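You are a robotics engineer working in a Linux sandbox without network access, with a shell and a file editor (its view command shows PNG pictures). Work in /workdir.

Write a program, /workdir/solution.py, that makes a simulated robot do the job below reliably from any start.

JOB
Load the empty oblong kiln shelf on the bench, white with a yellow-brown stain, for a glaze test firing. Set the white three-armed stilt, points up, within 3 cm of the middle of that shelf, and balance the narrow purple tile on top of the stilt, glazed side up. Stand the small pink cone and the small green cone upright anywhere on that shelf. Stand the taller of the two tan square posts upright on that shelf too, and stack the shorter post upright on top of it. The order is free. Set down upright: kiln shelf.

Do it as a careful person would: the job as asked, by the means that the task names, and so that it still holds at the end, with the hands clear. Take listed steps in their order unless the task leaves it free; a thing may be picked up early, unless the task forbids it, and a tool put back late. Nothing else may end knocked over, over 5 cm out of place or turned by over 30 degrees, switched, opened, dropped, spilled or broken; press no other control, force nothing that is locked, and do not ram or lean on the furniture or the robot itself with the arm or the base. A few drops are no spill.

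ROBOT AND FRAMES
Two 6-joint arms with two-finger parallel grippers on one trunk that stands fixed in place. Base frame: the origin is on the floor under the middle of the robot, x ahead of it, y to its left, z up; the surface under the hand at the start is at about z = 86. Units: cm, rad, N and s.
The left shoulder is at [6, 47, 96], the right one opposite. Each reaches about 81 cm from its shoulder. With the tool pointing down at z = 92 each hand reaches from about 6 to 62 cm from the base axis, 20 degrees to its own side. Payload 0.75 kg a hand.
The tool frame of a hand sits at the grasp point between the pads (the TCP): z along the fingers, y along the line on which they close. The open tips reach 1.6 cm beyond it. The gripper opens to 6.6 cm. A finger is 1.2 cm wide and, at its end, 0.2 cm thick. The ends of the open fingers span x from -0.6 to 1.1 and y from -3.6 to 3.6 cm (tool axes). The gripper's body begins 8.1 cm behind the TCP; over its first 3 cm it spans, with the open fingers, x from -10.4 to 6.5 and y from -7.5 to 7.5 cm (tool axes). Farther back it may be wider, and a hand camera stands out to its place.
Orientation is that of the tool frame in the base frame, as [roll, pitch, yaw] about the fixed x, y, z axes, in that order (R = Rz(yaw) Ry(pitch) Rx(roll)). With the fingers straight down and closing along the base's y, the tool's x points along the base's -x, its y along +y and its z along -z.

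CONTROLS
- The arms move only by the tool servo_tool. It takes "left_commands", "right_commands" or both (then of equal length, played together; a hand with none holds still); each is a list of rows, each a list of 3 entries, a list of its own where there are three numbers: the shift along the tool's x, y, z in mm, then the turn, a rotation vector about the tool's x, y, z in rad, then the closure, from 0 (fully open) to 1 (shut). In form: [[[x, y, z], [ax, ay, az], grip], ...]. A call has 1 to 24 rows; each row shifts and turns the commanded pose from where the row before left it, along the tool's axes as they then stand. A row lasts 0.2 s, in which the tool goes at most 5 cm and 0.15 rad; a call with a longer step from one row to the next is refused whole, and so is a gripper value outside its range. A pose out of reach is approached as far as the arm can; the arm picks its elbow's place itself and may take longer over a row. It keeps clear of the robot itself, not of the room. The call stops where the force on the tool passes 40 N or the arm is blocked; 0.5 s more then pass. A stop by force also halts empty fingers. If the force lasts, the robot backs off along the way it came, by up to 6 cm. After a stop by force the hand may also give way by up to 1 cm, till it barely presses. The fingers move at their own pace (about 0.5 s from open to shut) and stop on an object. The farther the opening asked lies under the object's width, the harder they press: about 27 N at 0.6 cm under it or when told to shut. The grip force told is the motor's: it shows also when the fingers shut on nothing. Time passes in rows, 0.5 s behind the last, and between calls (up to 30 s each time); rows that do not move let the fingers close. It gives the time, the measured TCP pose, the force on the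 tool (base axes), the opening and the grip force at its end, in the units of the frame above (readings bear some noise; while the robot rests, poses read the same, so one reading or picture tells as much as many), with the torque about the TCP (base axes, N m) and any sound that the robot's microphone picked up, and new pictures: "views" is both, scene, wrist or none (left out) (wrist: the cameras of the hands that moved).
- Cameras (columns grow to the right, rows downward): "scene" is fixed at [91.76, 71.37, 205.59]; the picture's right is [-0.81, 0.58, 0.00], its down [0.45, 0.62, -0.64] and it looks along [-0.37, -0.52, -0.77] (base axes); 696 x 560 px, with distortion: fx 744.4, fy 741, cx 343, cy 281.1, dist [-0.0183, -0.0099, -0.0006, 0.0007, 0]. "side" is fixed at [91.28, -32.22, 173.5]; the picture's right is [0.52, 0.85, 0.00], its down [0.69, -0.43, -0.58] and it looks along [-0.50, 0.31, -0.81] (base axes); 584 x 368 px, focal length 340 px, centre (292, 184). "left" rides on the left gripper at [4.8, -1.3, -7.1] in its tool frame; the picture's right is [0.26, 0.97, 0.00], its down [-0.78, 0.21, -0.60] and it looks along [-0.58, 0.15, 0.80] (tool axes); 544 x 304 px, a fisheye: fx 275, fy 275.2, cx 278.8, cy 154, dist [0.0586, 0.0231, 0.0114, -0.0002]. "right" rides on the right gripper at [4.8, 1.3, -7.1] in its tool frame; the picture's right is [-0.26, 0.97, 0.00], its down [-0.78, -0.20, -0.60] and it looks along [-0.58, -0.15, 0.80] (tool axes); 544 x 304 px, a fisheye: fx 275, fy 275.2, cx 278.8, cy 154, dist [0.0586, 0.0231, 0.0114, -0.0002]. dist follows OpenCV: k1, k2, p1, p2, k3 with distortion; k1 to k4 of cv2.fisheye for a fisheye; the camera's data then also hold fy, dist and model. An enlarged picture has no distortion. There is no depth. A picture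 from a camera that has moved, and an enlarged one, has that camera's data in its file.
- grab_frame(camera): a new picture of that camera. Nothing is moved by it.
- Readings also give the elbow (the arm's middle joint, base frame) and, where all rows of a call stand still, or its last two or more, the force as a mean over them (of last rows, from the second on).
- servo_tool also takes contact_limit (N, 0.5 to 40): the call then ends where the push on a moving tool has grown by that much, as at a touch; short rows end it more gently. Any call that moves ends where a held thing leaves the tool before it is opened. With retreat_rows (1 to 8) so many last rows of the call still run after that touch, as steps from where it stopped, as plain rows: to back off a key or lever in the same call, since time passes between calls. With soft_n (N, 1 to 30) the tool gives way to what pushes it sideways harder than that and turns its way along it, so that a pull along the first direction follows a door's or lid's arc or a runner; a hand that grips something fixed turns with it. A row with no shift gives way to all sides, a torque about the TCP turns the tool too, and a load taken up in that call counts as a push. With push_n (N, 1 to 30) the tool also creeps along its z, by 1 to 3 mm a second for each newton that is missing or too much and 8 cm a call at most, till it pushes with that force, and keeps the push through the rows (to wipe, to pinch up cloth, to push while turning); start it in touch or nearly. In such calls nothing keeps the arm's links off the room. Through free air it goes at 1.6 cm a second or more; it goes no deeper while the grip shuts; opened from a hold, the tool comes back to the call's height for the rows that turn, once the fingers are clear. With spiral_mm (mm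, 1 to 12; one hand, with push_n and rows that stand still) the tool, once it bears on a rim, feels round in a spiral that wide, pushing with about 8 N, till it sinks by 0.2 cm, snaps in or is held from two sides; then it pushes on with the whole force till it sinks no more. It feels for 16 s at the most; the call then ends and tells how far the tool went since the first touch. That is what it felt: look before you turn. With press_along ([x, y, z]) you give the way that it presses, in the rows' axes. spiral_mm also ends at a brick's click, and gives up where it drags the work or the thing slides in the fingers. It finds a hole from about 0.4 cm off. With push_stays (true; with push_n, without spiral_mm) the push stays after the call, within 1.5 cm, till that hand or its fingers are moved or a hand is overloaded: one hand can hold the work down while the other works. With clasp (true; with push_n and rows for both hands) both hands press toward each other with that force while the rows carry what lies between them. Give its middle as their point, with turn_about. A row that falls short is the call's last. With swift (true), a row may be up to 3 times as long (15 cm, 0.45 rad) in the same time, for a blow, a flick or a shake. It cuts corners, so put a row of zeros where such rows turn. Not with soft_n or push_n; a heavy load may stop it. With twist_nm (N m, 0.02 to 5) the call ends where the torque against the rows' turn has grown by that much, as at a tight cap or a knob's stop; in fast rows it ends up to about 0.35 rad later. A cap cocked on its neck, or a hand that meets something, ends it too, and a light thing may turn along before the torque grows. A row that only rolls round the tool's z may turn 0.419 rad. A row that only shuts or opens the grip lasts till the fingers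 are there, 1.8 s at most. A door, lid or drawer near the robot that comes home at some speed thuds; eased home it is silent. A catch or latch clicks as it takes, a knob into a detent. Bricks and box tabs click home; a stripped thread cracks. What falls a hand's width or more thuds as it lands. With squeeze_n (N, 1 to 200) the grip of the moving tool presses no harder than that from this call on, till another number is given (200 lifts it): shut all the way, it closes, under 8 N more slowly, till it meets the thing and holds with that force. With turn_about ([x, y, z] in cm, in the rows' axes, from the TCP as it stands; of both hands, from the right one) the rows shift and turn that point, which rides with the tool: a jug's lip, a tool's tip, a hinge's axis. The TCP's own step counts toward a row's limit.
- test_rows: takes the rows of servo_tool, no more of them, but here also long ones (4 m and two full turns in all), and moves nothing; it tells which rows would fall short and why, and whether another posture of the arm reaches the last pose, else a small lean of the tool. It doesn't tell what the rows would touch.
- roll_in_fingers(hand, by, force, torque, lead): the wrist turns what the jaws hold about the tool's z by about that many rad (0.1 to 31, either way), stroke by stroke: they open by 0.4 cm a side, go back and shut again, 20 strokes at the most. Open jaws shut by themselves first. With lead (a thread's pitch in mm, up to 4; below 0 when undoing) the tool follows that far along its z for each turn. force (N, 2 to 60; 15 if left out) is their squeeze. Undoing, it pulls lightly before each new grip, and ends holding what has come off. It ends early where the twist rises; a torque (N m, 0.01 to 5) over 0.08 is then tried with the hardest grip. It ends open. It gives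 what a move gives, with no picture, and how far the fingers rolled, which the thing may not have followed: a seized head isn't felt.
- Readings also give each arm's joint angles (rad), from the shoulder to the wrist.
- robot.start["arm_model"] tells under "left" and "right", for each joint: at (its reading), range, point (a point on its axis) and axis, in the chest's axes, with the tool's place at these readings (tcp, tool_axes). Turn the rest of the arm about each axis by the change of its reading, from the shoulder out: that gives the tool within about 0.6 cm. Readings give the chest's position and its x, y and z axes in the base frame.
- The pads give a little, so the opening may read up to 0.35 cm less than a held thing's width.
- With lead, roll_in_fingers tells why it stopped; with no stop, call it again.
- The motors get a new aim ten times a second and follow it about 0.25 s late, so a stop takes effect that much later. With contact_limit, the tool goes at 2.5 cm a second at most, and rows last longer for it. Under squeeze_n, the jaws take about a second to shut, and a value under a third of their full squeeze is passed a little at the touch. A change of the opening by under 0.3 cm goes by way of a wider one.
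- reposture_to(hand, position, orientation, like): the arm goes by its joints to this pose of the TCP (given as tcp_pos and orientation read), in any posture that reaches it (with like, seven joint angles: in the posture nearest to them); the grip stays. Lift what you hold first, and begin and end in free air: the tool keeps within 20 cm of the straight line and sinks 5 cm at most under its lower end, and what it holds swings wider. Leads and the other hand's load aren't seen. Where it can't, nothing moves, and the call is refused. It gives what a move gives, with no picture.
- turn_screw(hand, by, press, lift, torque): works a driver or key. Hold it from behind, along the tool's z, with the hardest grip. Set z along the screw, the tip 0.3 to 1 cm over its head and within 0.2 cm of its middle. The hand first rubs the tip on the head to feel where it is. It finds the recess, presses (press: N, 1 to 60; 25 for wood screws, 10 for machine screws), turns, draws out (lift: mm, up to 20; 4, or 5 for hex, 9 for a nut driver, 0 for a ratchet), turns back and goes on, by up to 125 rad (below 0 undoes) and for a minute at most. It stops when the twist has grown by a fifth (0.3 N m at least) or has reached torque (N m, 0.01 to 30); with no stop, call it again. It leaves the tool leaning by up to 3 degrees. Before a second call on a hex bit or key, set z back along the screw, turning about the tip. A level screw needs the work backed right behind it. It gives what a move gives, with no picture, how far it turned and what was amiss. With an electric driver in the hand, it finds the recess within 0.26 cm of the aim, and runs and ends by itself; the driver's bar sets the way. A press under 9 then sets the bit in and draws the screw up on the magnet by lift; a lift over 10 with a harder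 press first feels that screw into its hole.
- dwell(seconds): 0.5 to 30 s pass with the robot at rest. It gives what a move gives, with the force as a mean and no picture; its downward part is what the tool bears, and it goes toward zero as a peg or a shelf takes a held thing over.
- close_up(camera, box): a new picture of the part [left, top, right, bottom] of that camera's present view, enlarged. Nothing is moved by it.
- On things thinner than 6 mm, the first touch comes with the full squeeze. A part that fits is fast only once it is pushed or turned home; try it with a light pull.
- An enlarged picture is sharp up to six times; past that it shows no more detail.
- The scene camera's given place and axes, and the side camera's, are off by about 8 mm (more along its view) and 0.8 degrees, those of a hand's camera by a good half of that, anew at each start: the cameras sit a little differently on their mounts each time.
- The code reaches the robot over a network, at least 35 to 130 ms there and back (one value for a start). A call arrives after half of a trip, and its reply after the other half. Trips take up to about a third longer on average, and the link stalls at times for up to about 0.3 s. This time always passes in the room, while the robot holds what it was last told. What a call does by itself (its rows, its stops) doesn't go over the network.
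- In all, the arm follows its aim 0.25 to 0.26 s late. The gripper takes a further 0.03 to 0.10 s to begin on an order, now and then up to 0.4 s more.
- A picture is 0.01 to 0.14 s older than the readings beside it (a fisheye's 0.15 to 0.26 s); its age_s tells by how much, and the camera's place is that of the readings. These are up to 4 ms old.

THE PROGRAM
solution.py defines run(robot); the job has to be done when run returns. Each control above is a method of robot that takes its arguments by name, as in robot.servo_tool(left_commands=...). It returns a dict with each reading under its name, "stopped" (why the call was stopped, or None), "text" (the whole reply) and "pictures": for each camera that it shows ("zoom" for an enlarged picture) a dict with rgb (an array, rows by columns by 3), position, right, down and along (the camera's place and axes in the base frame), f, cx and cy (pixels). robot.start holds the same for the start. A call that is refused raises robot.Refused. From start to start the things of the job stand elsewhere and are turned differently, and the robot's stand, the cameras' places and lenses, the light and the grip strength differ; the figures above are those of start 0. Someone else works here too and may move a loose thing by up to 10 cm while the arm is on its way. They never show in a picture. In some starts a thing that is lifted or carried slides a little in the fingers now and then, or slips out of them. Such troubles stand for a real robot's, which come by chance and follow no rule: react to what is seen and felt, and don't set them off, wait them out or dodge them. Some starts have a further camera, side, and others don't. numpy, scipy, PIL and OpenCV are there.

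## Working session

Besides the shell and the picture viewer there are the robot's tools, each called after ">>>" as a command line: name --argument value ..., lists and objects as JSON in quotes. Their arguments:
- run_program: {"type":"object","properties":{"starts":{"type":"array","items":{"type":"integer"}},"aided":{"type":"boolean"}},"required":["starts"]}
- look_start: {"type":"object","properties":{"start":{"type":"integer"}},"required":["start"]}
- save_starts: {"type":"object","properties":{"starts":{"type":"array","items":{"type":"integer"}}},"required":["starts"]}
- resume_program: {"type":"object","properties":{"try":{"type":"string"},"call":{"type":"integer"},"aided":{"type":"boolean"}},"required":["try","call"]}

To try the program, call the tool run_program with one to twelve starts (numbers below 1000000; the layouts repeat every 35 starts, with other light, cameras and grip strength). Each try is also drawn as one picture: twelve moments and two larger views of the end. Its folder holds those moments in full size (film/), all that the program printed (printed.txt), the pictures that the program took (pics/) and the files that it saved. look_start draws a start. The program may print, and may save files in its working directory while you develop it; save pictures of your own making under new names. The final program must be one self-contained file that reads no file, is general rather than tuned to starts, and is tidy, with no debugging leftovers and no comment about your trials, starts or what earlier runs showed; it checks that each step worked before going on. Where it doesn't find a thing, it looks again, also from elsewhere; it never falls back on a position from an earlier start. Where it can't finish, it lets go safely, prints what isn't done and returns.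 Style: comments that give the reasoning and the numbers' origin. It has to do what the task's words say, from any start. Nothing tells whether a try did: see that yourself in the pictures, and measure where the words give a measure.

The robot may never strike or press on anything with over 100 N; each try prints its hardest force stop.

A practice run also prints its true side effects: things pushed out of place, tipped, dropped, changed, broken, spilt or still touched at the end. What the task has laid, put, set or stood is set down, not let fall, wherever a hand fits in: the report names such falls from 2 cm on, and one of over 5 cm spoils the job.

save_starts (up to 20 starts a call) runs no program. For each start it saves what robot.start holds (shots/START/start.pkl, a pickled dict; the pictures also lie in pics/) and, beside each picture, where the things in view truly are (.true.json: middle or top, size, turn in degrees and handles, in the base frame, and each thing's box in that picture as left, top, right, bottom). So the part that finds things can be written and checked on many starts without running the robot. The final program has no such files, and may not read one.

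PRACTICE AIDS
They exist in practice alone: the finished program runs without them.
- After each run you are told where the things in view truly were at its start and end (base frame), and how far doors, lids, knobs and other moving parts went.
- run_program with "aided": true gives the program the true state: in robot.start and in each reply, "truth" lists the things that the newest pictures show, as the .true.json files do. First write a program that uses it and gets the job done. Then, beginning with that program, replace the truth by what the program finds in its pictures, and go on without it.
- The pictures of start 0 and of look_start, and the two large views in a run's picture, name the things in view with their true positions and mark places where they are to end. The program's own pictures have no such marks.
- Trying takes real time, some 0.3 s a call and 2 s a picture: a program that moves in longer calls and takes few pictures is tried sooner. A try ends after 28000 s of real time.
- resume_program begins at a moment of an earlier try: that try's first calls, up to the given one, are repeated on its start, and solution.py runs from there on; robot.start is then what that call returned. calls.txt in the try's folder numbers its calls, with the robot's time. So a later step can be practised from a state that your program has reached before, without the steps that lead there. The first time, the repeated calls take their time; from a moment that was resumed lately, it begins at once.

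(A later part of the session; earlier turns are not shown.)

```bash
cd /workdir && cat dev/p7_arm.py dev/p8_world.py
```

```text
# ---------------------------------------------------------------------------
# The hand, in its tool frame, measured in close-ups
# ---------------------------------------------------------------------------

OPEN = 6.6
# The pads slope back by 5 degrees, so the fingers hold with the edges of their tips, which are 1 cm
# long. This is the middle between those edges.
PINCH = np.array([0.35, 0.0, 1.6])
# Slices through a finger: z, the span in x, and the span in y counted from the tip's inner edge.
FINGER = [(1.61, -0.13, 0.83, 0.01, 0.2), (-2.4, -1.55, 1.66, 0.39, 1.9), (-3.6, -2.0, 1.95, 0.5, 2.35),
          (-5.2, -2.75, 2.9, 0.62, 2.6), (-7.5, -2.1, 2.1, 0.7, 2.7)]
# The rail, the wrist and the two camera housings, each with 0.5 cm to spare.
HAND_BODY = [box(-2.7, 2.7, -8, 8, -10.8, -7.2), box(-4.3, 3.3, -3.3, 3.3, -22.5, -10)] + [
    [(x, y, z) for x, z in profile for y in (-2.9, 2.9)] for profile in (
        [(2, -7.5), (5.7, -6.2), (6.9, -8), (5.5, -9.6), (2, -9.6)],
        [(-4, -8.3), (-10.4, -8.8), (-12.1, -12), (-7.6, -14.5), (-2, -13.5)])]


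def fingers(gap, slices=FINGER):
    return [[(x, side * (gap / 2 + y), z) for z, x0, x1, y0, y1 in slices for x in (x0, x1) for y in (y0, y1)]
            for side in (-1, 1)]


@functools.cache
def hand_shape(gap):
    return Shape(fingers(gap) + HAND_BODY, spacing=0.55)


def fit_mount(view, gap):
    """Where a hand's camera sits, from the outlines of the open fingers; None if they don't show.

    The view's frame is the camera's given pose in the tool frame, which is off by about 0.5 cm.
    """
    shape, given = Shape(fingers(gap, FINGER[:2]), spacing=0.12), view.frame
    shape.blunt[:] = True
    best = (0.7, None)
    for start in itertools.product((0, -0.5, 0.5), repeat=2):
        x = np.r_[start, np.zeros(4)]
        for reach in (14, 8, 3):
            view.frame = nudged(given, x)
            matches = edge_matches(view, shape, np.eye(4), reach)
            # The model's cut through the fingers is no real edge.
            matches = tuple(part[matches[0][:, 2] > FINGER[1][0] + 0.05] for part in matches)
            found = strong(matches, 0.2)
            x, _ = robust_fit(lambda p: edge_misses(view, found, np.eye(4), nudged(given, p)), x,
                              [0.5] * 3 + [0.008] * 3, max(0.15 * reach, 0.5), 4)
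        close = np.abs(edge_misses(view, found, np.eye(4), nudged(given, x))) < 0.8
        if close.sum() > 60 and close.sum() / len(matches[0]) > best[0]:
            best = (close.sum() / len(matches[0]), nudged(given, x))
        if best[0] > 0.9:
            break
    return best[1]


# ---------------------------------------------------------------------------
# Driving an arm
# ---------------------------------------------------------------------------

class Trouble(Exception):
    """A step did not go as planned; the job goes on from a fresh look."""


# Half the play that friction leaves between a joint's aim and its angle, found by driving each joint
# to and fro, and taken a little low so that a correction does not overshoot.
FRICTION = np.array([0.002, 0.014, 0.006, 0.002, 0.002, 0.002])
# How far the six joints' zeros and the scene camera's frame (shift, turn) may be off.
CALIBRATION_SPREAD = np.array([0.04, 0.02, 0.02, 0.06, 0.04, 0.05, 2.5, 2.5, 0.2, 0.003, 0.003, 0.015])


class Arm:
    """One arm: what it was last told, what its motors read, and where its tool truly is.

    Postures are motor readings. Poses are in the scene camera's frame, in which the things are known.
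    """

    def __init__(self, robot, name):
        self.robot, self.name = robot, name
        self.chain = Chain(robot.start["arm_model"][name], robot.start["chest position"])
        self.read(robot.start)
        self.told, self.grip = self.reading, 0.0
        self.given_mount = inverse(self.reading) @ View(robot.start["pictures"][name]).frame
        # Per joint: the way it last went, where it last went on, and what its aim must lead it by.
        self.way, self.anchor, self.lead = np.zeros(6), self.q.copy(), np.zeros(6)
        self.offsets, self.base, self.mount, self.sightings = np.zeros(6), np.eye(4), None, []

    def read(self, reply):
        turn = Rotation.from_euler("xyz", reply[self.name + "_orientation"]).as_matrix()
        self.reading = pose(turn, reply[self.name + "_tcp_pos"])
        self.q, self.gap = self.chain.backward(self.reading), reply[self.name + "_finger_gap"]

    def tool(self, q=None):
        return self.base @ self.chain.forward((self.q if q is None else q) + self.offsets)[0]

    def posture(self, tool):
        return self.chain.backward(inverse(self.base) @ tool) - self.offsets

    def calibrate(self, tool, covariance):
        """Takes in a sighting of the tool's true pose. The readings' error is a fixed angle a joint."""
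        floor = np.diag([0.06] * 3 + [0.0015] * 3) ** 2
        self.sightings.append((self.q, tool, np.linalg.inv(np.linalg.cholesky(covariance + floor))))
        postures = np.array([sighting[0] for sighting in self.sightings])

        def residuals(x):
            tools = nudged(np.eye(4), x[6:]) @ self.chain.forward(postures + x[:6])[0]
            return np.concatenate([weight @ difference(seen, model)
                                   for model, (_, seen, weight) in zip(tools, self.sightings)])

        # Unweighted rounds first: at the outset every sighting looks like an outlier.
        x, _ = robust_fit(lambda p: residuals(p) / 5, np.zeros(12), CALIBRATION_SPREAD, 10, 1)
        x, _ = robust_fit(residuals, x, CALIBRATION_SPREAD, 1.5, 6)
        self.offsets, self.base = x[:6], nudged(np.eye(4), x[6:])
        # What is left, such as the bending under a load, holds near this posture.
        model = self.tool()
        rest = floor @ np.linalg.solve(floor + covariance, difference(tool, model))
        self.base = nudged(model, rest) @ inverse(model) @ self.base

    def send(self, rows):
        for first in range(0, len(rows), 24):
            reply = self.robot.servo_tool(**{self.name + "_commands": rows[first:first + 24]})
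            self.read(reply)
            if reply["stopped"] or "out of reach" in reply["text"]:
                # The robot now counts further rows from where the tool is.
                self.told, self.anchor = self.reading, self.q.copy()
                raise Trouble(reply["stopped"] or f"the {self.name} arm fell short")

    def rest_rows(self, count):
        return [[[0, 0, 0], [0, 0, 0], self.grip]] * count

    def play(self, postures, rest):
        """One row a posture. Each joint is aimed beyond it by the friction of the way it goes."""
        rows = []
        for q in postures:
            # A step of the encoders, 1.5 mrad, is no reason to turn round.
            moved = np.abs(q - self.anchor) > 0.0016
            self.way[moved], self.anchor[moved] = np.sign(q - self.anchor)[moved], q[moved]
            aim = q + self.lead + self.way * FRICTION
            # The shoulder sags by about 0.3 mrad for each cm that the wrist is out beyond 25.
            aim[1] -= 3e-4 * (np.linalg.norm((self.chain.forward(q)[2] - self.chain.shoulder)[:2]) - 25)
            target = self.chain.forward(aim)[0]
            step = difference(target, self.told)
            parts = int(max(np.linalg.norm(step[:3]) / 4.9, np.linalg.norm(step[3:]) / 0.147)) + 1
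            for _ in range(parts):
                axes = self.told[:3, :3].T
                rows.append([(10 * axes @ step[:3] / parts).tolist(), (axes @ step[3:] / parts).tolist(), self.grip])
                self.told = nudged(self.told, step / parts)
        self.send(rows + self.rest_rows(rest))

    def follow(self, path, speed, rest=0):
        """Along closely spaced postures, easing in and out, at up to `speed` cm/s or 0.03 rad a cm."""
        tools = self.chain.forward(path)[0]
        steps = np.array([difference(b, a) for a, b in zip(tools, tools[1:])])
        lengths = np.r_[0, np.cumsum(1e-6 + np.maximum(np.linalg.norm(steps[:, :3], axis=1),
                                                       np.linalg.norm(steps[:, 3:], axis=1) / 0.03))]
        # Easing makes the fastest row 1.5 times the mean; a long way is split over calls.
        rows = 1.5 * lengths[-1] / (0.2 * speed)
        calls = int(rows / 19) + 1
        share = np.linspace(0, 1, int(rows / calls) + 3)[1:]
        for call in range(calls):
            at = (call + share ** 2 * (3 - 2 * share)) / calls * lengths[-1]
            postures = np.array([np.interp(at, lengths, joint) for joint in path.T]).T
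            self.play(postures, rest if call == calls - 1 else 1)
            self.lead += 0.8 * (postures[-1] - self.q).clip(-0.02, 0.02) * (rest > 0 and call == calls - 1)

    def line(self, tool):
        """Postures along the straight way from where the tool is to that pose."""
        start = self.tool()
        step = difference(tool, start)
        return self.posture(np.array([nudged(start, share * step) for share in np.linspace(0, 1, 12)]))

    def miss(self, tool):
        """From where the fingertips are to where that pose has them."""
        return apply(tool, PINCH) - apply(self.tool(), PINCH)

    def move(self, tool, speed=6.0, within=0.4, tries=3):
        """Straight to the pose, then corrected till the fingertips are within that many cm of it."""
        self.follow(self.line(tool), speed, 2)
        goal = self.posture(tool)
        for _ in range(tries):
            if np.linalg.norm(self.miss(tool)) < within:
                break
            self.play([goal], 2)
            self.lead += 0.8 * (goal - self.q).clip(-0.02, 0.02)

    def open_to(self, gap):
        self.grip = float(np.clip(1 - gap / OPEN, 0, 1))
        self.send(self.rest_rows(3))

    def picture(self):
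        """A wide view from the hand, without distortion, with the fingers masked."""
        # The picture is up to 0.26 s old, and the arm creeps for about a second after a move.
        self.send(self.rest_rows(1))
        view = View(self.robot.close_up(camera=self.name, box=[60, 0, 484, 304])["pictures"]["zoom"])
        self.q = self.chain.backward(view.frame @ inverse(self.given_mount))
        view.frame = self.given_mount
        if self.mount is None and self.gap > 6:
            self.mount = fit_mount(view, self.gap)
        view.frame = self.given_mount if self.mount is None else self.mount
        hand = grow(silhouette(view, hand_shape(round(self.gap, 1)), np.eye(4)), 4)
        view.usable = ~grow(hand & (view.smooth.max(-1) < 75), 3)
        view.frame = self.tool() @ view.frame
        return view


# ---------------------------------------------------------------------------
# What is known of the bench
# ---------------------------------------------------------------------------

UPRIGHT = np.eye(4)
SUPPORT = {"tile": "stilt", "short post": "tall post"}
# A right fit scores 0.75 to 1, and a fit to anything else rarely above 0.55.
STILL_THERE, FOUND = 0.55, 0.68


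class World:
    """The poses of the shelf and the things, kept up to date from the cameras."""

    def __init__(self, robot):
        self.robot = robot
        self.shelf = self.scene_frame = self.wood_map = self.coat_map = None
        self.things, self.last_seen = {}, {}

    def solids(self, *without):
        return [(SHAPES[name], frame) for name, frame in self.things.items() if name not in without]

    def on_shelf(self, points, margin=0.0):
        return (np.abs(apply(inverse(self.shelf), points)[..., :2]) < SHELF_HALF - margin).all(-1)

    def places(self, middle, radius):
        """Points of the bench and the shelf's top round the middle."""
        x, y = np.round(middle[:2])
        grid = plane_grid(max(x - radius, 18), x + radius, y - radius, y + radius, BENCH_Z, 0.5).reshape(-1, 3)
        grid[self.on_shelf(grid), 2] = SHELF_Z
        return grid[np.linalg.norm(grid[:, :2] - middle[:2], axis=1) < radius]

    def set_tone(self, view):
        """Sets the wood's tone in this view, from the wood and the shelf's coat that it shows."""
        wood = self.wood_map.points[::10, ::10][self.wood_map.known[::10, ::10]]
        coat = apply(self.shelf, self.coat_map.points[::10, ::10].reshape(-1, 3))
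        points = np.vstack([wood, coat])
        pixels = view.project(points)
        values = tones(sample(view.smooth, pixels[None])[0])
        values[len(wood):] -= [0.34, -0.125, -0.16]
        away = np.linalg.norm(points - view.frame[:3, 3], axis=1)
        seen = view.shows(pixels) & ((points - view.frame[:3, 3]) @ view.frame[:3, 2] > 2)
        near = seen & (away < away[seen].min(initial=1e3) + 30)
        view.wood = np.median(values[near], 0) if near.any() else tones(np.median(view.rgb, (0, 1)))

    def scene(self, middle=None, radius=14):
        """The scene camera's picture, or its close-up round a point; None if that is out of view."""
        if middle is None:
            view = View(self.robot.grab_frame(camera="scene")["pictures"]["scene"])
        else:
            whole = View(self.robot.start["pictures"]["scene"])
            whole.frame = self.scene_frame
            centre, half = whole.project(middle), int(radius * whole.pixels_per_cm(middle))
            if not whole.shows(centre):
                return None
            corner = np.clip(centre - half, 0, whole.size - 2 * half).astype(int)
            reply = self.robot.close_up(camera="scene", box=[*corner.tolist(), *(corner + 2 * half).tolist()])
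            view = View(reply["pictures"]["zoom"])
        view.frame = self.scene_frame
        self.set_tone(view)
        return view

    def sharp_scene(self):
        """The scene camera's whole view at three times its plain sharpness."""
        whole = View(self.robot.grab_frame(camera="scene")["pictures"]["scene"])
        size = (whole.size * 0.345).astype(int)
        corners = [((whole.size - size) * share).astype(int) for share in itertools.product((0, 0.5, 1), repeat=2)]
        return stitch(whole, [View(self.robot.close_up(
            camera="scene", box=[*corner.tolist(), *(corner + size).tolist()])["pictures"]["zoom"])
            for corner in corners])

    def map_bench(self):
        """Finds the shelf and the things, and maps the markings of bench and shelf."""
        view = self.sharp_scene()
        rough = find_shelf(view)
        if rough is None:
            raise Trouble("the shelf is not in sight")
        self.shelf, share = fit_shelf(view, rough, level=True)
        if share < 0.4:
            raise Trouble("the shelf's border does not show")
        self.scene_frame, view.wood = view.frame, wood_tone(view)
        # Loose things are mostly in the strip before the shelves; the rest is searched if need be.
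        places = self.places(np.array([40, 0]), 75)
        for where in (places[(places[:, 0] < 52) & (places[:, 2] == BENCH_Z)], places):
            for name in THINGS:
                if name not in self.things:
                    self.search(view, name, where)
        free = view.usable & ~self.covered(view)
        shelf = grow(silhouette(view, SHAPES["shelf"], self.shelf), 4)
        self.wood_map = PlaneMap(view, np.eye(4), (24, 100, -80, 80), BENCH_Z, free & ~shelf & bare_wood(view))
        self.coat_map = PlaneMap(view, self.shelf, (-23.8, 23.8, -11.7, 11.7), SHELF_HEIGHT, free)

    def covered(self, view):
        mask = np.zeros(view.usable.shape, np.uint8)
        for shape, frame in self.solids():
            silhouette(view, shape, frame, mask)
        return grow(mask, 4)

    def look(self, arm):
        """A view from the hand. Where the maps tell its place, that corrects the arm's calibration."""
        view = arm.picture()
        believed = view.frame
        # Before the first sighting the camera may be 5 cm and 7 degrees off, later hardly at all.
        spread = np.array([2, 2, 1, 0.05, 0.05, 0.05]) * [1, 0.6, 0.4, 0.2][min(len(arm.sightings), 3)]
        covariance = locate_camera(view, [
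            (self.wood_map, np.eye(4), lambda v: v.usable & ~self.covered(v)
             & ~grow(silhouette(v, SHAPES["shelf"], self.shelf), 4)),
            (self.coat_map, self.shelf, lambda v: v.usable & ~self.covered(v))], self.shelf, self.solids(), spread)
        if covariance is not None and arm.mount is not None:
            # The camera's uncertain turn also shifts the tool, which lies some way before it.
            tool = view.frame @ inverse(arm.mount)
            lever = np.eye(6)
            lever[:3, 3:] = np.cross(np.eye(3), tool[:3, 3] - view.frame[:3, 3]).T
            arm.calibrate(tool, lever @ covariance @ lever.T)
            believed = arm.tool() @ arm.mount
        view.frame = believed
        self.set_tone(view)
        return view

    def note(self, name, frame):
        self.things[name] = self.last_seen[name] = frame

    def search(self, view, name, places):
        """Looks for a thing at those places; tells whether it is there."""
        others = self.solids(name)
        fits = [fit_thing(view, name, guess, others) for guess in guesses(view, name, UPRIGHT, places, 5)]
        for frame, quality, share in sorted(fits, key=lambda fit: -fit[1]):
            middle = apply(frame, SHAPES[name].core).mean(0)
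            taken = any(shape.distance(apply(inverse(other), middle)) < 0.5 for shape, other in others)
            if quality > FOUND and share > 0.4 and not taken:
                self.note(name, frame)
                return True
        return False

    def check(self, view, name, finest=0.0):
        """Whether a thing is still in its place; None if the view can't tell.

        Its pose is corrected, unless by less than `finest` cm, which a coarse view can't judge.
        """
        known, others = self.things[name], self.solids(name)
        # From afar a cone looks much the same turned half round.
        starts = [known] + [known @ flat_pose(0, 0, 0, np.pi)] * ("cone" in name and not finest and known[2, 2] > 0.9)
        frame, quality, share = max((fit_thing(view, name, start, others) for start in starts),
                                    key=lambda fit: fit[1])
        if share < 0.3:
            return None
        if quality > STILL_THERE and displacement(name, frame, known) >= finest:
            self.note(name, frame)
        return quality > STILL_THERE

    def refresh(self, view, names, finest=0.0):
        """Checks those things, and looks round for any that is gone: it may have been moved by 10 cm."""
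        for name in names:
            if name in self.things and self.check(view, name, finest) is False:
                del self.things[name]
                self.search(view, name, self.places(self.last_seen[name][:3, 3], 13))

    def loaded(self, name):
        """Whether another thing lies on this one."""
        frame = self.things[name]
        return any(np.linalg.norm((other - frame)[:2, 3]) < 2.5 and other[2, 3] > frame[2, 3] + 0.6
                   for other in self.things.values())

    def survey(self):
        """Checks everything with the scene camera, close up where the plain picture leaves a doubt."""
        view = self.scene()
        self.follow_shelf(view)
        for name in sorted(self.last_seen, key=lambda name: -self.last_seen[name][2, 3]):
            if name in self.things and (self.loaded(name) or self.check(view, name, 0.6) is not False):
                continue
            near = self.scene(self.last_seen[name][:3, 3] + 2 * UP)
            if near is not None and name in self.things:
                self.refresh(near, [name], 0.3)
            elif near is not None:
                self.search(near, name, self.places(self.last_seen[name][:3, 3], 13))

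    def follow_shelf(self, view):
        """If the shelf has been pushed, moves it, and what is on it, to its new place."""
        frame, share = fit_shelf(view, self.shelf, self.solids())
        rough = find_shelf(view) if share < 0.5 else None
        if rough is not None:
            # The search knows no difference between the shelf's two ends; the map does.
            flipped = abs(wrap(yaw_of(rough) - yaw_of(self.shelf))) > np.pi / 2
            frame, share = fit_shelf(view, rough @ flat_pose(0, 0, 0, np.pi * flipped), self.solids())
        if share >= 0.5 and displacement("shelf", frame, self.shelf) > 0.5:
            for name, thing in list(self.things.items()):
                if self.on_shelf(thing[:3, 3]):
                    self.note(name, frame @ inverse(self.shelf) @ thing)
            self.shelf = frame


def displacement(name, frame, other):
    """The farthest that any corner of the thing lies from its place in the other pose."""
    corners = SHAPES[name].corners
    return np.linalg.norm(apply(frame, corners) - apply(other, corners), axis=1).max()
```

```bash
cd /workdir && cat dev/p9_plan.py dev/an22.py dev/devu.py
```

```text
# ---------------------------------------------------------------------------
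# Planning. Every choice has a cost, about 1 for a mild drawback and infinite for what can't be done.
# ---------------------------------------------------------------------------

Grasp = namedtuple("Grasp", "tool width")                   # the tool's pose in the thing's frame
Plan = namedtuple("Plan", "cost arm name grasp goal")
# Beyond 50 degrees a camera housing would touch the bench.
LEANS = np.array([-35, -25, -12, 0, 10, 20, 28, 35, 41, 46, 50]) * DEG
# How far each finger stands off the thing on the way in, and after letting go.
ROOM_TO_PICK, ROOM_TO_LEAVE = 0.8, 0.45
# The stilt's points are 4.85 cm apart, too far for the 1.9 cm tile, which therefore lies across the
# hub between them: square to one arm and 0.55 cm toward it, which leaves 0.6 cm to the nearest points.
TILE_ON_STILT = [flat_pose(0, 0, ARM_TOP + 0.04, k * 120 * DEG) @ flat_pose(0.55, 0, 0, np.pi / 2) for k in range(3)]
POST_ON_POST = [flat_pose(0, 0, SHAPES["tall post"].height, 0)]
# Obstacles 0.4 cm under the surfaces: fingertips may come that much nearer to those than to things.
BENCH_SOLID = Shape([box(-50, 150, -150, 150, -20, -0.4)], spacing=50)
SHELF_SOLID = Shape([box(-25, 25, -12.5, 12.5, -5, SHELF_HEIGHT - 0.4)], spacing=0.5)


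@functools.cache
def grasps(name):
    """The ways to hold an upright thing: tool poses in its frame, widths and costs."""
    if name == "stilt":
        # By an arm. Holding it far out puts the hub beyond the fingers, which adds reach.
        holds = [(*rot([0, 0, k * 120 * DEG])[:2, 0] * r, 0.3, k * 120 * DEG + turn, 1.2, cost)
                 for k in range(3) for r, cost in ((2.1, 0), (2.7, 0.2)) for turn in (0, np.pi)]
    elif name == "tile":
        # Off the middle, the fingers miss the stilt's points, but the tile's weight twists them.
        holds = [(x, 0, 0.3, turn, 1.9, (x / 4) ** 2) for x in np.arange(-4.8, 4.9, 1.2) for turn in (0, np.pi)]
    elif "cone" in name:
        # By the plate, as the spike would snap.
        holds = [(0, 0, 0.2, k * np.pi / 2, 3.4 if k % 2 else 2.6, 0.2 * (k % 2)) for k in range(4)]
    else:
        # Above the centre of mass, so that the post hangs straight, with a good length to spare.
        shape = SHAPES[name]
        holds = [(0, 0, shape.height * 0.62, k * np.pi / 2, 2 * shape.corners[:, 0].max(), 0) for k in range(4)]
    tools, widths, costs = [], [], []
    for (x, y, z, heading, width, cost), lean in itertools.product(holds, LEANS):
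        # Leaning lowers one end of the fingertips' edges.
        pinch, turn = [x, y, max(z, 0.2 + 0.48 * abs(np.sin(lean)))], tool_turn(heading, lean)
        tools.append(pose(turn, pinch - turn @ PINCH))
        widths.append(round(width, 1))
        costs.append(cost + ((lean - 0.1) / 0.6) ** 2)
    return np.array(tools), np.array(widths), np.array(costs)


def opening(width, room):
    return round(min(width + 2 * room, OPEN), 1)


def withdrawn(name, frame, tools):
    """The tool drawn off the thing, half back along the fingers and half upward, till it is well above."""
    top = apply(frame, SHAPES[name].corners)[:, 2].max()
    way = UP - tools[..., :3, 2]
    rise = np.maximum(top + 2.5 - (tools[..., :3, :3] @ PINCH + tools[..., :3, 3])[..., 2], 5.5)
    return poses(tools[..., :3, :3], tools[..., :3, 3] + way * (rise / way[..., 2])[..., None])


def posture_cost(arm, q):
    """Keeps off the joints' ends, off a straight wrist, where the rolls swing wildly, and off a straight
    elbow: below 0.7 rad its friction reads as a force of 40 N and stops the arm."""
    waist, shoulder, elbow, forearm, wrist, roll = np.moveaxis(q, -1, 0)
    inside = ((q > arm.chain.limits[:, 0] + 0.1) & (q < arm.chain.limits[:, 1] - 0.1)).all(-1)
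    fine = inside & (np.abs(waist) < 2) & (elbow > 0.68) & (elbow < 2.8) & (np.abs(forearm) < 2.2) & (wrist > 0.25)
    cost = (np.interp(elbow, [0.68, 0.8, 1.15], [7, 1.5, 0]) + np.interp(wrist, [0.25, 0.6], [1.5, 0])
            + 0.3 * forearm ** 2 + 0.1 * roll ** 2)
    return np.where(fine, cost, np.inf)


def gap_between(shape, frames, solids):
    """For each of the shape's poses, roughly the least distance to the solids, up to 4 cm."""
    gaps = np.full(len(frames), 4.0)
    for other, frame in solids:
        relative = inverse(frame) @ frames
        middles = relative[:, :3, :3] @ shape.middle + relative[:, :3, 3]
        near = other.distance(middles) < shape.radius + 4
        turn, place = relative[near, :3, :3], relative[near, None, :3, 3]
        gaps[near] = np.min([gaps[near], other.distance(shape.skin @ turn.transpose(0, 2, 1) + place).min(1),
                             shape.distance((other.skin - place) @ turn).min(1)], 0)
    return gaps


def room(arm, tools, gap, solids):
    """For each pose of the tool, the least distance of hand and forearm to the solids and the arm itself."""
    hand = hand_shape(gap)
    gaps = gap_between(hand, tools, solids)
    _, elbow, wrist = arm.chain.forward(arm.posture(tools) + arm.offsets)
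    shoulder = np.broadcast_to(arm.chain.shoulder, elbow.shape)

    def along(a, b, last=1.0):
        return apply(arm.base, a[:, None] + np.linspace(0, last, 9)[:, None] * (b - a)[:, None])

    forearm = along(elbow, wrist)
    for shape, frame in solids:
        gaps = np.minimum(gaps, shape.distance(apply(inverse(frame), forearm)).min(1) - 3.2)
    # The arm's own parts as rows of balls: the foot, the upper arm and the forearm short of the wrist.
    for balls, radius in ((along(shoulder - 12 * UP, shoulder), 7.5), (along(shoulder, elbow), 4.5),
                          (along(elbow, wrist, 0.72), 2.5)):
        gaps = np.minimum(gaps, hand.distance((balls - tools[:, None, :3, 3]) @ tools[:, :3, :3]).min(1) - radius)
    return gaps


def tightness(gaps):
    return np.where(gaps > 0.3, np.interp(gaps, [0.3, 0.8, 2.5], [3, 1, 0]), np.inf)


def grounds(world):
    return [(BENCH_SOLID, flat_pose(0, 0, BENCH_Z, 0)), (SHELF_SOLID, world.shelf)]


def access_cost(world, arm, name, frames, tools, gap):
    """The cost of the hand's way between holding the thing in each pose and being drawn off it."""
    away = np.array([withdrawn(name, frame, tool) for frame, tool in zip(frames, tools)])
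    cost = np.where(np.isfinite(posture_cost(arm, arm.posture(away))), 0.0, np.inf)
    for share in (0, 0.2, 0.5, 1):
        some = np.isfinite(cost)
        stage = tools[some] + share * (away[some] - tools[some])
        cost[some] = np.maximum(cost[some], tightness(room(arm, stage, gap, world.solids(name))))
        if share in (0, 1):
            cost[some] += np.where(gap_between(hand_shape(gap), stage, grounds(world)) > 0.3, 0, np.inf)
    return cost


def pick_costs(world, arm, name):
    """What each grasp costs where the thing now is."""
    tools, widths, costs = grasps(name)
    frame = world.things[name]
    costs = costs + posture_cost(arm, arm.posture(frame @ tools))
    for width in np.unique(widths):
        some = np.isfinite(costs) & (widths == width)
        if some.any():
            costs[some] += access_cost(world, arm, name, [frame] * some.sum(), frame @ tools[some],
                                       opening(width, ROOM_TO_PICK))
    return costs


def hover_height(name):
    """How high over its goal a thing arrives: the tile has to pass the stilt's points."""
    return 2.3 if name == "tile" else 1.4


def reach_costs(arm, name, goals, tools):
    """The cost of the arm's posture for each goal (rows) and grasp (columns)."""
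    placed = goals[:, None] @ tools
    placed[..., 2, 3] += hover_height(name) / 2
    return posture_cost(arm, arm.posture(placed))


def spread_out(world, name, points, yaws):
    """Poses at those points that leave room round the thing, and the cost of their crowding."""
    nearest = np.full(len(points), 20.0)
    for shape, frame in world.solids(name):
        nearest = np.minimum(nearest, np.linalg.norm(points[:, None, :2] - apply(frame, shape.skin)[:, :2], axis=-1).min(1))
    free = nearest - np.linalg.norm(SHAPES[name].corners[:, :2], axis=1).max()
    frames = poses(turns(2, yaws), points[free > 1.5, None]).reshape(-1, 4, 4)
    return frames, np.repeat(np.interp(free[free > 1.5], [1.5, 4, 9], [3, 1, 0]), len(yaws))


def goals_for(world, name):
    """The poses in which a thing may end, and their costs."""
    if name in SUPPORT:
        frames = world.things[SUPPORT[name]] @ np.array(TILE_ON_STILT if name == "tile" else POST_ON_POST)
        return frames, np.zeros(len(frames))
    yaws = np.arange(0, 360 / SHAPES[name].symmetry, 15) * DEG
    if name == "stilt":
        # Up to 1.6 of the 3 cm allowed may be spent on reach; the rest is left for errors.
        spots = np.vstack([[0, 0, SHELF_HEIGHT], ring(0.8, SHELF_HEIGHT, 8), ring(1.6, SHELF_HEIGHT, 12)])
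        frames, costs = spread_out(world, name, apply(world.shelf, spots), yaws)
        return frames, costs + 0.6 * ((frames[:, :2, 3] - world.shelf[:2, 3]) ** 2).sum(1)
    # Well inside the rim, and outside the circle that the tile may sweep round the middle.
    spots = plane_grid(-21, 21.1, -8.75, 8.8, SHELF_HEIGHT, 1.75).reshape(-1, 3)
    frames, costs = spread_out(world, name, apply(world.shelf, spots[np.abs(spots[:, 0]) > 12]), yaws)
    local = np.abs(apply(inverse(world.shelf), frames[:, :3, 3]))
    costs += np.interp((SHELF_HALF - local[:, :2]).min(1), [3.5, 5.5], [0.5, 0])
    return frames, costs + np.interp(local[:, 0], [12, 16], [1, 0])


def follow_up_costs(world, arms, name, goals):
    """For each goal of the stilt or the tall post, the cost of then setting its load on it."""
    load = next((load for load in SUPPORT if SUPPORT[load] == name), None)
    if load is None:
        return np.zeros(len(goals))
    tools, _, plain = grasps(load)
    seats = (goals[:, None] @ np.array(TILE_ON_STILT if load == "tile" else POST_ON_POST)).reshape(-1, 4, 4)
    best = np.full(len(goals), 30.0)
    for arm in arms:
        # A grasp that can't be had now can still be had by setting the load down on the way.
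        costs = np.minimum(pick_costs(world, arm, load), plain + 6) if load in world.things else plain
        best = np.minimum(best, (reach_costs(arm, load, seats, tools) + costs).reshape(len(goals), -1).min(1))
    return best


def carry_routes(world, arm, name, start, goal):
    """Lists of the thing's poses on the way from the start to just over the goal, the best first.

    Low routes come first, so that a thing that slips has little way to fall.
    """
    end = shifted(goal, hover_height(name) * UP)
    a, b = start[:3, 3], end[:3, 3]
    inward = np.r_[arm.chain.shoulder[:2] - b[:2], 0]
    across = np.cross(UP, b - a) / (np.linalg.norm((b - a)[:2]) + 1e-6)
    routes = [(0.0, [a, b])] if np.linalg.norm(b - a) < 3 else []
    for height in SHELF_Z + np.array([1.4, 3.9, 6, 9.6, 12, 17]):
        # Up onto the tall post, the thing rises beside it, on the side of the arm.
        foot = b + (height < b[2] - 3) * 7.5 * inward / np.linalg.norm(inward)
        for share, offset in [(0.5, 0)] + list(itertools.product((0.2, 0.5, 0.8), (-18, -9, 9, 18))):
            level = [a] + [a + share * (foot - a) + offset * across] * (offset != 0) + [foot]
            points = [a] + [np.r_[point[:2], height] for point in level] + [np.r_[foot[:2], max(height, b[2])], b]
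            length = np.linalg.norm(np.diff(points, axis=0), axis=1).sum()
            routes.append((length + 5 * (height - SHELF_Z), points))
    turn = wrap(yaw_of(end @ inverse(start)))
    for _, points in sorted(routes, key=lambda route: route[0]):
        points = [point for point, last in zip(points, [a + 1] + points) if np.linalg.norm(point - last) > 0.05]
        run = np.cumsum([0] + [np.linalg.norm((q - p)[:2]) for p, q in zip(points, points[1:])])
        run = run / run[-1] if run[-1] > 1 else np.linspace(0, 1, len(run))
        # The roll joint may allow only the long way round.
        for total in (turn, turn - 2 * np.pi * np.sign(turn)):
            yield start, end, np.array(points), run, total


def carry_legs(start, end, points, run, total):
    """The thing's poses along each straight leg of a route, 1.5 cm or 8 degrees apart at most."""
    tilt = rotvec(rot([0, 0, -total]) @ end[:3, :3] @ start[:3, :3].T)
    legs = []
    for p, q, first, last in zip(points, points[1:], run, run[1:]):
        shares = np.linspace(0, 1, int(max(np.linalg.norm(q - p) / 1.5, abs(total) * (last - first) / 0.14)) + 2)
        done = first + shares * (last - first)
        turn = turns(2, total * done) @ Rotation.from_rotvec(np.outer(done, tilt)).as_matrix() @ start[:3, :3]
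        legs.append(poses(turn, p + np.outer(shares, q - p)))
    return legs


def carry_path(world, arm, name, grasp, start, goal):
    """The postures, leg by leg, that carry the thing clear of all else; None if no route does."""
    solids = world.solids(name) + grounds(world)
    for route in carry_routes(world, arm, name, start, goal):
        legs = carry_legs(*route)
        frames = np.concatenate(legs)
        q = arm.posture(frames @ grasp.tool)
        stretched = q[:, 2].min() < min(q[[0, -1], 2].min(), 0.8) - 0.03
        if stretched or q[:, 4].min() < 0.2 or np.abs(np.diff(q, axis=0)).max() > 0.5 or (
                (q < arm.chain.limits[:, 0] + 0.06) | (q > arm.chain.limits[:, 1] - 0.06)).any():
            continue
        gaps = gap_between(SHAPES[name], frames, solids)
        if keeps_clear(frames, gaps, 1.3) and keeps_clear(
                frames, room(arm, frames @ grasp.tool, grasp.width, solids), 1.3):
            return np.split(q, np.cumsum([len(leg) for leg in legs[:-1]]))
    return None


def keeps_clear(frames, gaps, margin):
    """Whether a path keeps the margin, except near its ends, which may be as tight as they are."""
    need = np.full(len(gaps), margin)
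    for end in (0, -1):
        away = np.linalg.norm(frames[:, :3, 3] - frames[end, :3, 3], axis=1)
        need = np.minimum(need, gaps[end] - 0.15 + 0.08 * away)
    return (gaps >= need).all()


def best_put(world, arm, name, start, holds, goals):
    """The cheapest plan to take a thing from the start to one of the goals with one of the holds."""
    (tools, widths, hold_costs), (frames, goal_costs) = holds, goals
    usable = np.isfinite(hold_costs)
    tools, widths, hold_costs = tools[usable], widths[usable], hold_costs[usable]
    way = np.linalg.norm(frames[:, :3, 3] - start[:3, 3], axis=1)
    costs = (goal_costs + 0.03 * way)[:, None] + hold_costs + reach_costs(arm, name, frames, tools)
    order = np.argsort(costs, axis=None)[:min(np.isfinite(costs).sum(), 1200)]
    # Collisions are dear to test, so the choices are tested in batches, the cheapest first.
    for first in range(0, len(order), 150):
        goal, hold = np.unravel_index(order[first:first + 150], costs.shape)
        total = costs[goal, hold]
        for width in np.unique(widths[hold]):
            some = widths[hold] == width
            total[some] += access_cost(world, arm, name, frames[goal[some]], frames[goal[some]] @ tools[hold[some]],
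                                       opening(width, ROOM_TO_LEAVE))
        for i in np.argsort(total)[:min(np.isfinite(total).sum(), 4)]:
            grasp = Grasp(tools[hold[i]], widths[hold[i]])
            if carry_path(world, arm, name, grasp, start, frames[goal[i]]) is not None:
                return Plan(total[i], arm, name, grasp, frames[goal[i]])
    return Plan(np.inf, arm, name, None, None)


def plan_move(world, arms, name, goals):
    tools, widths, _ = grasps(name)
    return min((best_put(world, arm, name, world.things[name], (tools, widths, pick_costs(world, arm, name)), goals)
                for arm in arms), key=lambda plan: plan.cost)


def final_goals(world, arms, name):
    frames, costs = goals_for(world, name)
    return frames, costs + follow_up_costs(world, arms, name, frames)


def spare_goals(world, name):
    """Poses on free bench before the shelves, where a thing can wait for another grasp."""
    size = np.linalg.norm(SHAPES[name].corners[:, :2], axis=1).max()
    points = plane_grid(25.5 + size / 2, 50 - size, -48, 48, BENCH_Z, 4).reshape(-1, 3)
    return spread_out(world, name, points[~world.on_shelf(points, -size - 2)],
                      np.arange(0, 360 / SHAPES[name].symmetry, 30) * DEG)


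def relay_goals(world, arms, name, goals):
    """The spare poses, each with the cost of going on from there to one of the goals."""
    frames, costs = spare_goals(world, name)
    tools, _, plain = grasps(name)
    onward = np.full(len(frames), np.inf)
    for arm in arms:
        finish = (reach_costs(arm, name, goals[0], tools) + goals[1][:, None]).min(0) + plain
        some = np.argsort(finish)[:30]
        onward = np.minimum(onward, (reach_costs(arm, name, frames, tools[some]) + finish[some]).min(1))
    return frames, costs + onward


def plan_thing(world, arms, name):
    """A plan that takes the thing to its goal or, if that is much dearer, to a place on the way."""
    goals = final_goals(world, arms, name)
    if not len(goals[0]):
        return Plan(np.inf, None, name, None, None)
    plan = plan_move(world, arms, name, goals)
    if plan.cost > 9:
        relay = plan_move(world, arms, name, relay_goals(world, arms, name, goals))
        if relay.cost + 4 < plan.cost:
            return relay
    return plan


def free_path(world, arm, goal):
    """Postures, leg by leg, that take the empty hand to the goal posture; None if all ways are shut."""
    solids = world.solids() + grounds(world)
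    # Swinging the shoulder back raises the hand from any posture.
    for first, second in sorted(itertools.product((0, 0.12, 0.25, 0.45), repeat=2), key=sum):
        stops = ([arm.q] + [arm.q - first * np.eye(6)[1]] * (first > 0)
                 + [goal - second * np.eye(6)[1]] * (second > 0) + [goal])
        legs = [np.linspace(a, b, int(np.abs(b - a).max() / 0.04) + 2) for a, b in zip(stops, stops[1:])]
        tools = arm.tool(np.concatenate(legs))
        if keeps_clear(tools, room(arm, tools, round(arm.gap, 1), solids), 3.0):
            return legs
    return None


from devu import *
cv2.setNumThreads(1)
class R: pass
def setup(s):
    d,T=shot(s); r=R(); r.start=d; w=World(r); w.shelf=T.pop('shelf'); w.things=dict(T)
    return w,[Arm(r,h) for h in ('left','right')]
def lean(p): 
    t=p.grasp.tool; return int(round(np.arcsin(-t[2,0])/DEG))
if __name__=='__main__':
  for s in map(int,sys.argv[1:]):
    w,arms=setup(s); todo=list(THINGS); out=[]; t=time.time(); n=0
    while todo and n<10:
        n+=1
        for name in todo:
            if name not in w.things or SUPPORT.get(name) in todo: continue
            p=plan_thing(w,arms,name)
            if np.isfinite(p.cost): break
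            out.append(name[:4]+':X')
        else: out.append('STUCK'); break
        legs=carry_path(w,p.arm,name,p.grasp,w.things[name],p.goal); h=max((p.arm.tool(l)@inverse(p.grasp.tool))[:,2,3].max() for l in legs)-max(SHELF_Z,p.goal[2,3])
        w.things[name]=p.goal; fin=p.goal[2,3]>87
        if fin: todo.remove(name)
        out.append(f"{name[:4]}{'' if fin else '>'} {p.arm.name[0]} {p.cost:.1f} L{lean(p)} e{legs[-1][-1,2]:.2f}"+(f" h{h:.0f}" if h>2.5 else ''))
    print(s,' | '.join(out),round(time.time()-t),flush=True)
import sys; sys.path.insert(0,'/workdir/dev')
from lib import *
import pickle,time,json,glob
np.set_printoptions(precision=2,suppress=True,linewidth=170)
NAMES={'kiln stilt':'stilt','liner tile':'tile','firing cone':'pink cone','guard cone':'green cone','kiln post':'tall post','short kiln post':'short post'}
def truth_poses(things):
    o={}
    for t in things:
        if t['name']=='half kiln shelf' and 'top' in t: o['shelf']=flat_pose(*t['top'][:2],86,t['yaw']*DEG)
        if t['name'] in NAMES:
            F=flat_pose(*t['centre'][:2],t['foot_top_z'][0],t['yaw']*DEG)
            if t['name']=='kiln stilt': F=F@flat_pose(-0.59,0,0,0)
            o[NAMES[t['name']]]=F
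    return o
def shot(s):
    d=pickle.load(open(f'/workdir/shots/{s}/start.pkl','rb')); tt=[]
    for f in glob.glob(f'/workdir/shots/{s}/pics/*.true.json'): tt+=json.load(open(f))['things']
    return d,truth_poses(tt)
def draw(view,shape,frame,im,col=(0,255,0)):
    p=view.project(apply(frame,shape.points[shape.visible(apply(inverse(frame),view.frame[:3,3]))]))
    for q in p.clip(-1e4,1e4): cv2.circle(im,(int(q[0]*8),int(q[1]*8)),6,col,-1,cv2.LINE_AA,3)
def u8(v): return np.ascontiguousarray(v.rgb.clip(0,255).astype(np.uint8))
def save(im,f='/workdir/dev/v.png'): cv2.imwrite(f,im[...,::-1])
def sheet(ims,n):
    ims=list(ims)+[np.zeros_like(ims[0])]*(-len(ims)%n)
    return np.vstack([np.hstack(ims[i:i+n]) for i in range(0,len(ims),n)])
SETS=(5,7,11,19,20,21,29,31,32)
def load_set(s):
    D=pickle.load(open(f'/workdir/dev/set{s}.pkl','rb'))
    for v in [D['scene'],D['whole']]+D['wrist']: v.rgb=v.rgb.astype(np.float32); v.smooth=blur(v.rgb,0.8); v.wood=wood_tone(v) if v.shows(v.project(plane_grid(26,50,-60,60,86,0.7))).sum()>50 else None
    return D
```

View /workdir/start0/pics/000_scene.png

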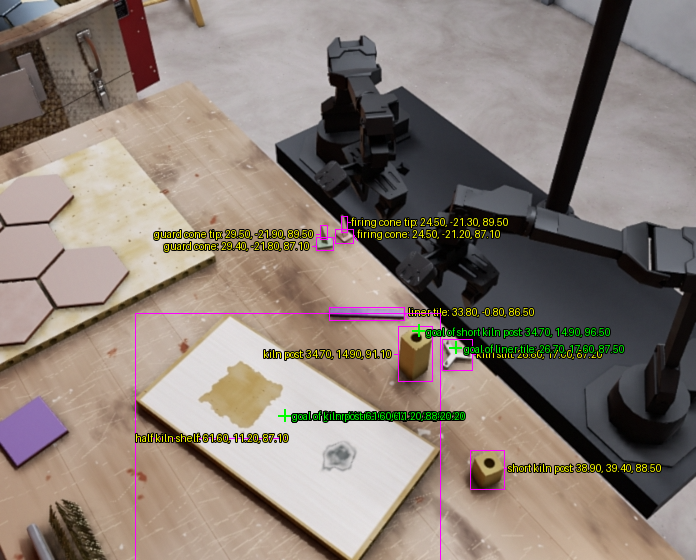

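```bash
cd /workdir && cat dev/exp3.py | head -120; cat runs/007_start5/printed.txt | head -30; ls runs
```

```text
import pickle,time
def read_pose(r,h): return pose(Rotation.from_euler('xyz',r[h+'_orientation']).as_matrix(),r[h+'_tcp_pos'])
def run(robot):
    st=robot.start; t0=time.time()
    C={h:Chain(st['arm_model'][h],st['chest position']) for h in ('left','right')}
    told={h:read_pose(st,h) for h in C}; aim={h:C[h].backward(told[h]) for h in C}
    def goq(h,q,g=0.0,still=2):
        A=C[h].forward(np.linspace(aim[h],q,50))[0]
        L=max(np.linalg.norm(np.diff(A[:,:3,3],axis=0),axis=1).sum()/3.5,sum(np.linalg.norm(rotvec(inverse(a)@b)) for a,b in zip(A,A[1:]))/0.11)
        rows=[]
        for qq in np.linspace(aim[h],q,int(L)+2)[1:]:
            T=C[h].forward(qq)[0]; D=inverse(told[h])@T; told[h]=T
            rows.append([(10*D[:3,3]).tolist(),rotvec(D).tolist(),g])
        rows+=[[[0,0,0],[0,0,0],g]]*still; aim[h]=np.array(q)
        for i in range(0,len(rows),24):
            r=robot.servo_tool(**{h+'_commands':rows[i:i+24]})
            if r['stopped'] or 'reach' in r['text']: print('stopped',r['stopped'],'reach' in r['text'])
        return r
    def go(h,T,g=0.0,still=2): return goq(h,C[h].backward(T),g,still)
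    for h,sy in (('left',1),('right',-1)):
        go(h,pose(told[h][:3,:3],np.r_[told[h][:2,3],max(112,told[h][2,3])]))
        go(h,pose(tool_turn(sy*1.0,0),[22,sy*70,114]))
    full=robot.grab_frame(camera='scene')['pictures']['scene']; H,W=full['rgb'].shape[:2]
    tiles=[full]+[robot.close_up(camera='scene',box=[int(i*(W-240)/2),int(j*(H-194)/2),int(i*(W-240)/2)+240,int(j*(H-194)/2)+194])['pictures']['zoom'] for i in range(3) for j in range(3)]
    V=View(full); log=[]; fr=[]; hands=[]
    strip=lambda r:{k:v for k,v in r.items() if k not in('pictures','truth')}
    def rec(h,r):
        log.append(dict(h=h,r=strip(r),pic=robot.close_up(camera=h,box=[60,0,484,304])['pictures']['zoom']))
    h='left' if st['truth'][[t['name'] for t in st['truth']].index('half kiln shelf')].get('top',[0,1])[1]>0 else 'left'
    sy=1; sh=C[h].shoulder
    for rad,lean,hd,z,g in ((30,0,0,104,0),(45,0,1.2,103,0.3),(55,0,-1.2,103,0.6),(50,0.7,0,102,0),(64,0.5,0.3,102,1.0),(72,0.75,0,102,0),(40,0.5,-0.8,104,0)):
        az=-0.65; T=pose(tool_turn(az+hd,lean),[sh[0]+rad*np.cos(az),sh[1]+rad*np.sin(az),z]); q0=C[h].backward(T)
        print(rad,lean,q0.round(2))
        r=goq(h,q0,g); rec(h,r)
        s=np.array([1,-1,1,1,1,1.])
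        for d,still in [(0.07,2),(-0.035,2)]+[(x,0) for x in (-0.025,-0.015,-0.005,0.005,0.015,0.02,0.025,0.028,0.031,0.04)]+[(0.04,3),(0.0,0),(0.0,3)]:
            r=goq(h,q0+s*d,g,still); fr.append(dict(rad=rad,lean=lean,d=d,aim=aim[h].copy(),q=C[h].backward(read_pose(r,h)),r=strip(r)))
    eye=V.frame[:3,3]; P=np.array([50,12,106.]); d=eye-P; d/=np.linalg.norm(d)
    hd=np.arctan2(d[1],d[0]); lean=np.arcsin(d[2]); print('view',hd,lean)
    for roll,g in ((0,0),(0,0.7),(0.78,0),(1.57,0),(1.57,0.7),(2.3,0),(-0.78,0),(-1.57,0)):
        T=pose(tool_turn(hd,lean)@rot([0,0,roll]),P); q=C[h].backward(T)
        if abs(q[5])>2.9 or abs(q[3])>2.9 or q[4]>2.1: print('skip',q); continue
        r=goq(h,q,g,4); rec(h,r); Tr=read_pose(r,h)
        c=V.project(Tr[:3,3]-Tr[:3,2]*7); c2=V.project(Tr[:3,3]-Tr[:3,2]*2)
        b=lambda c,w:[int(np.clip(c[0]-w,0,W-2*w)),int(np.clip(c[1]-w,0,H-2*w)),int(np.clip(c[0]-w,0,W-2*w))+2*w,int(np.clip(c[1]-w,0,H-2*w))+2*w]
        hands.append(dict(r=strip(r),k=len(log)-1,pics=[robot.close_up(camera='scene',box=b(cc,w))['pictures']['zoom'] for cc,w in ((c,110),(c2,50))]))
    pickle.dump(dict(start=st,log=log,tiles=tiles,fr=fr,hands=hands),open('log.pkl','wb'))
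    print('real',time.time()-t0)
30 0 [ 0.65 -0.19  1.85  0.    1.48 -0.  ]
45 0 [ 0.65  0.32  1.24 -0.    1.58  1.2 ]
55 0 [ 0.65  0.92  0.2   0.    2.03 -1.2 ]
stopped None True
50 0.7 [ 0.65  0.08  1.77  0.    0.6  -0.  ]
64 0.5 [ 0.7   0.81  0.53 -0.17  1.34  0.35]
72 0.75 [ 0.65  1.04  0.2  -0.    1.16 -0.  ]
40 0.5 [ 0.45 -0.05  1.78  0.46  1.17 -1.13]
view -0.5280555093911163 0.5493823959573751
real 206.9196333885193
003_start3
004_start0
005_start0
005_start12
005_start26
005_start3
006_start11
006_start20
006_start21
006_start29
006_start31
006_start7
007_start19
007_start20
007_start32
007_start5
```

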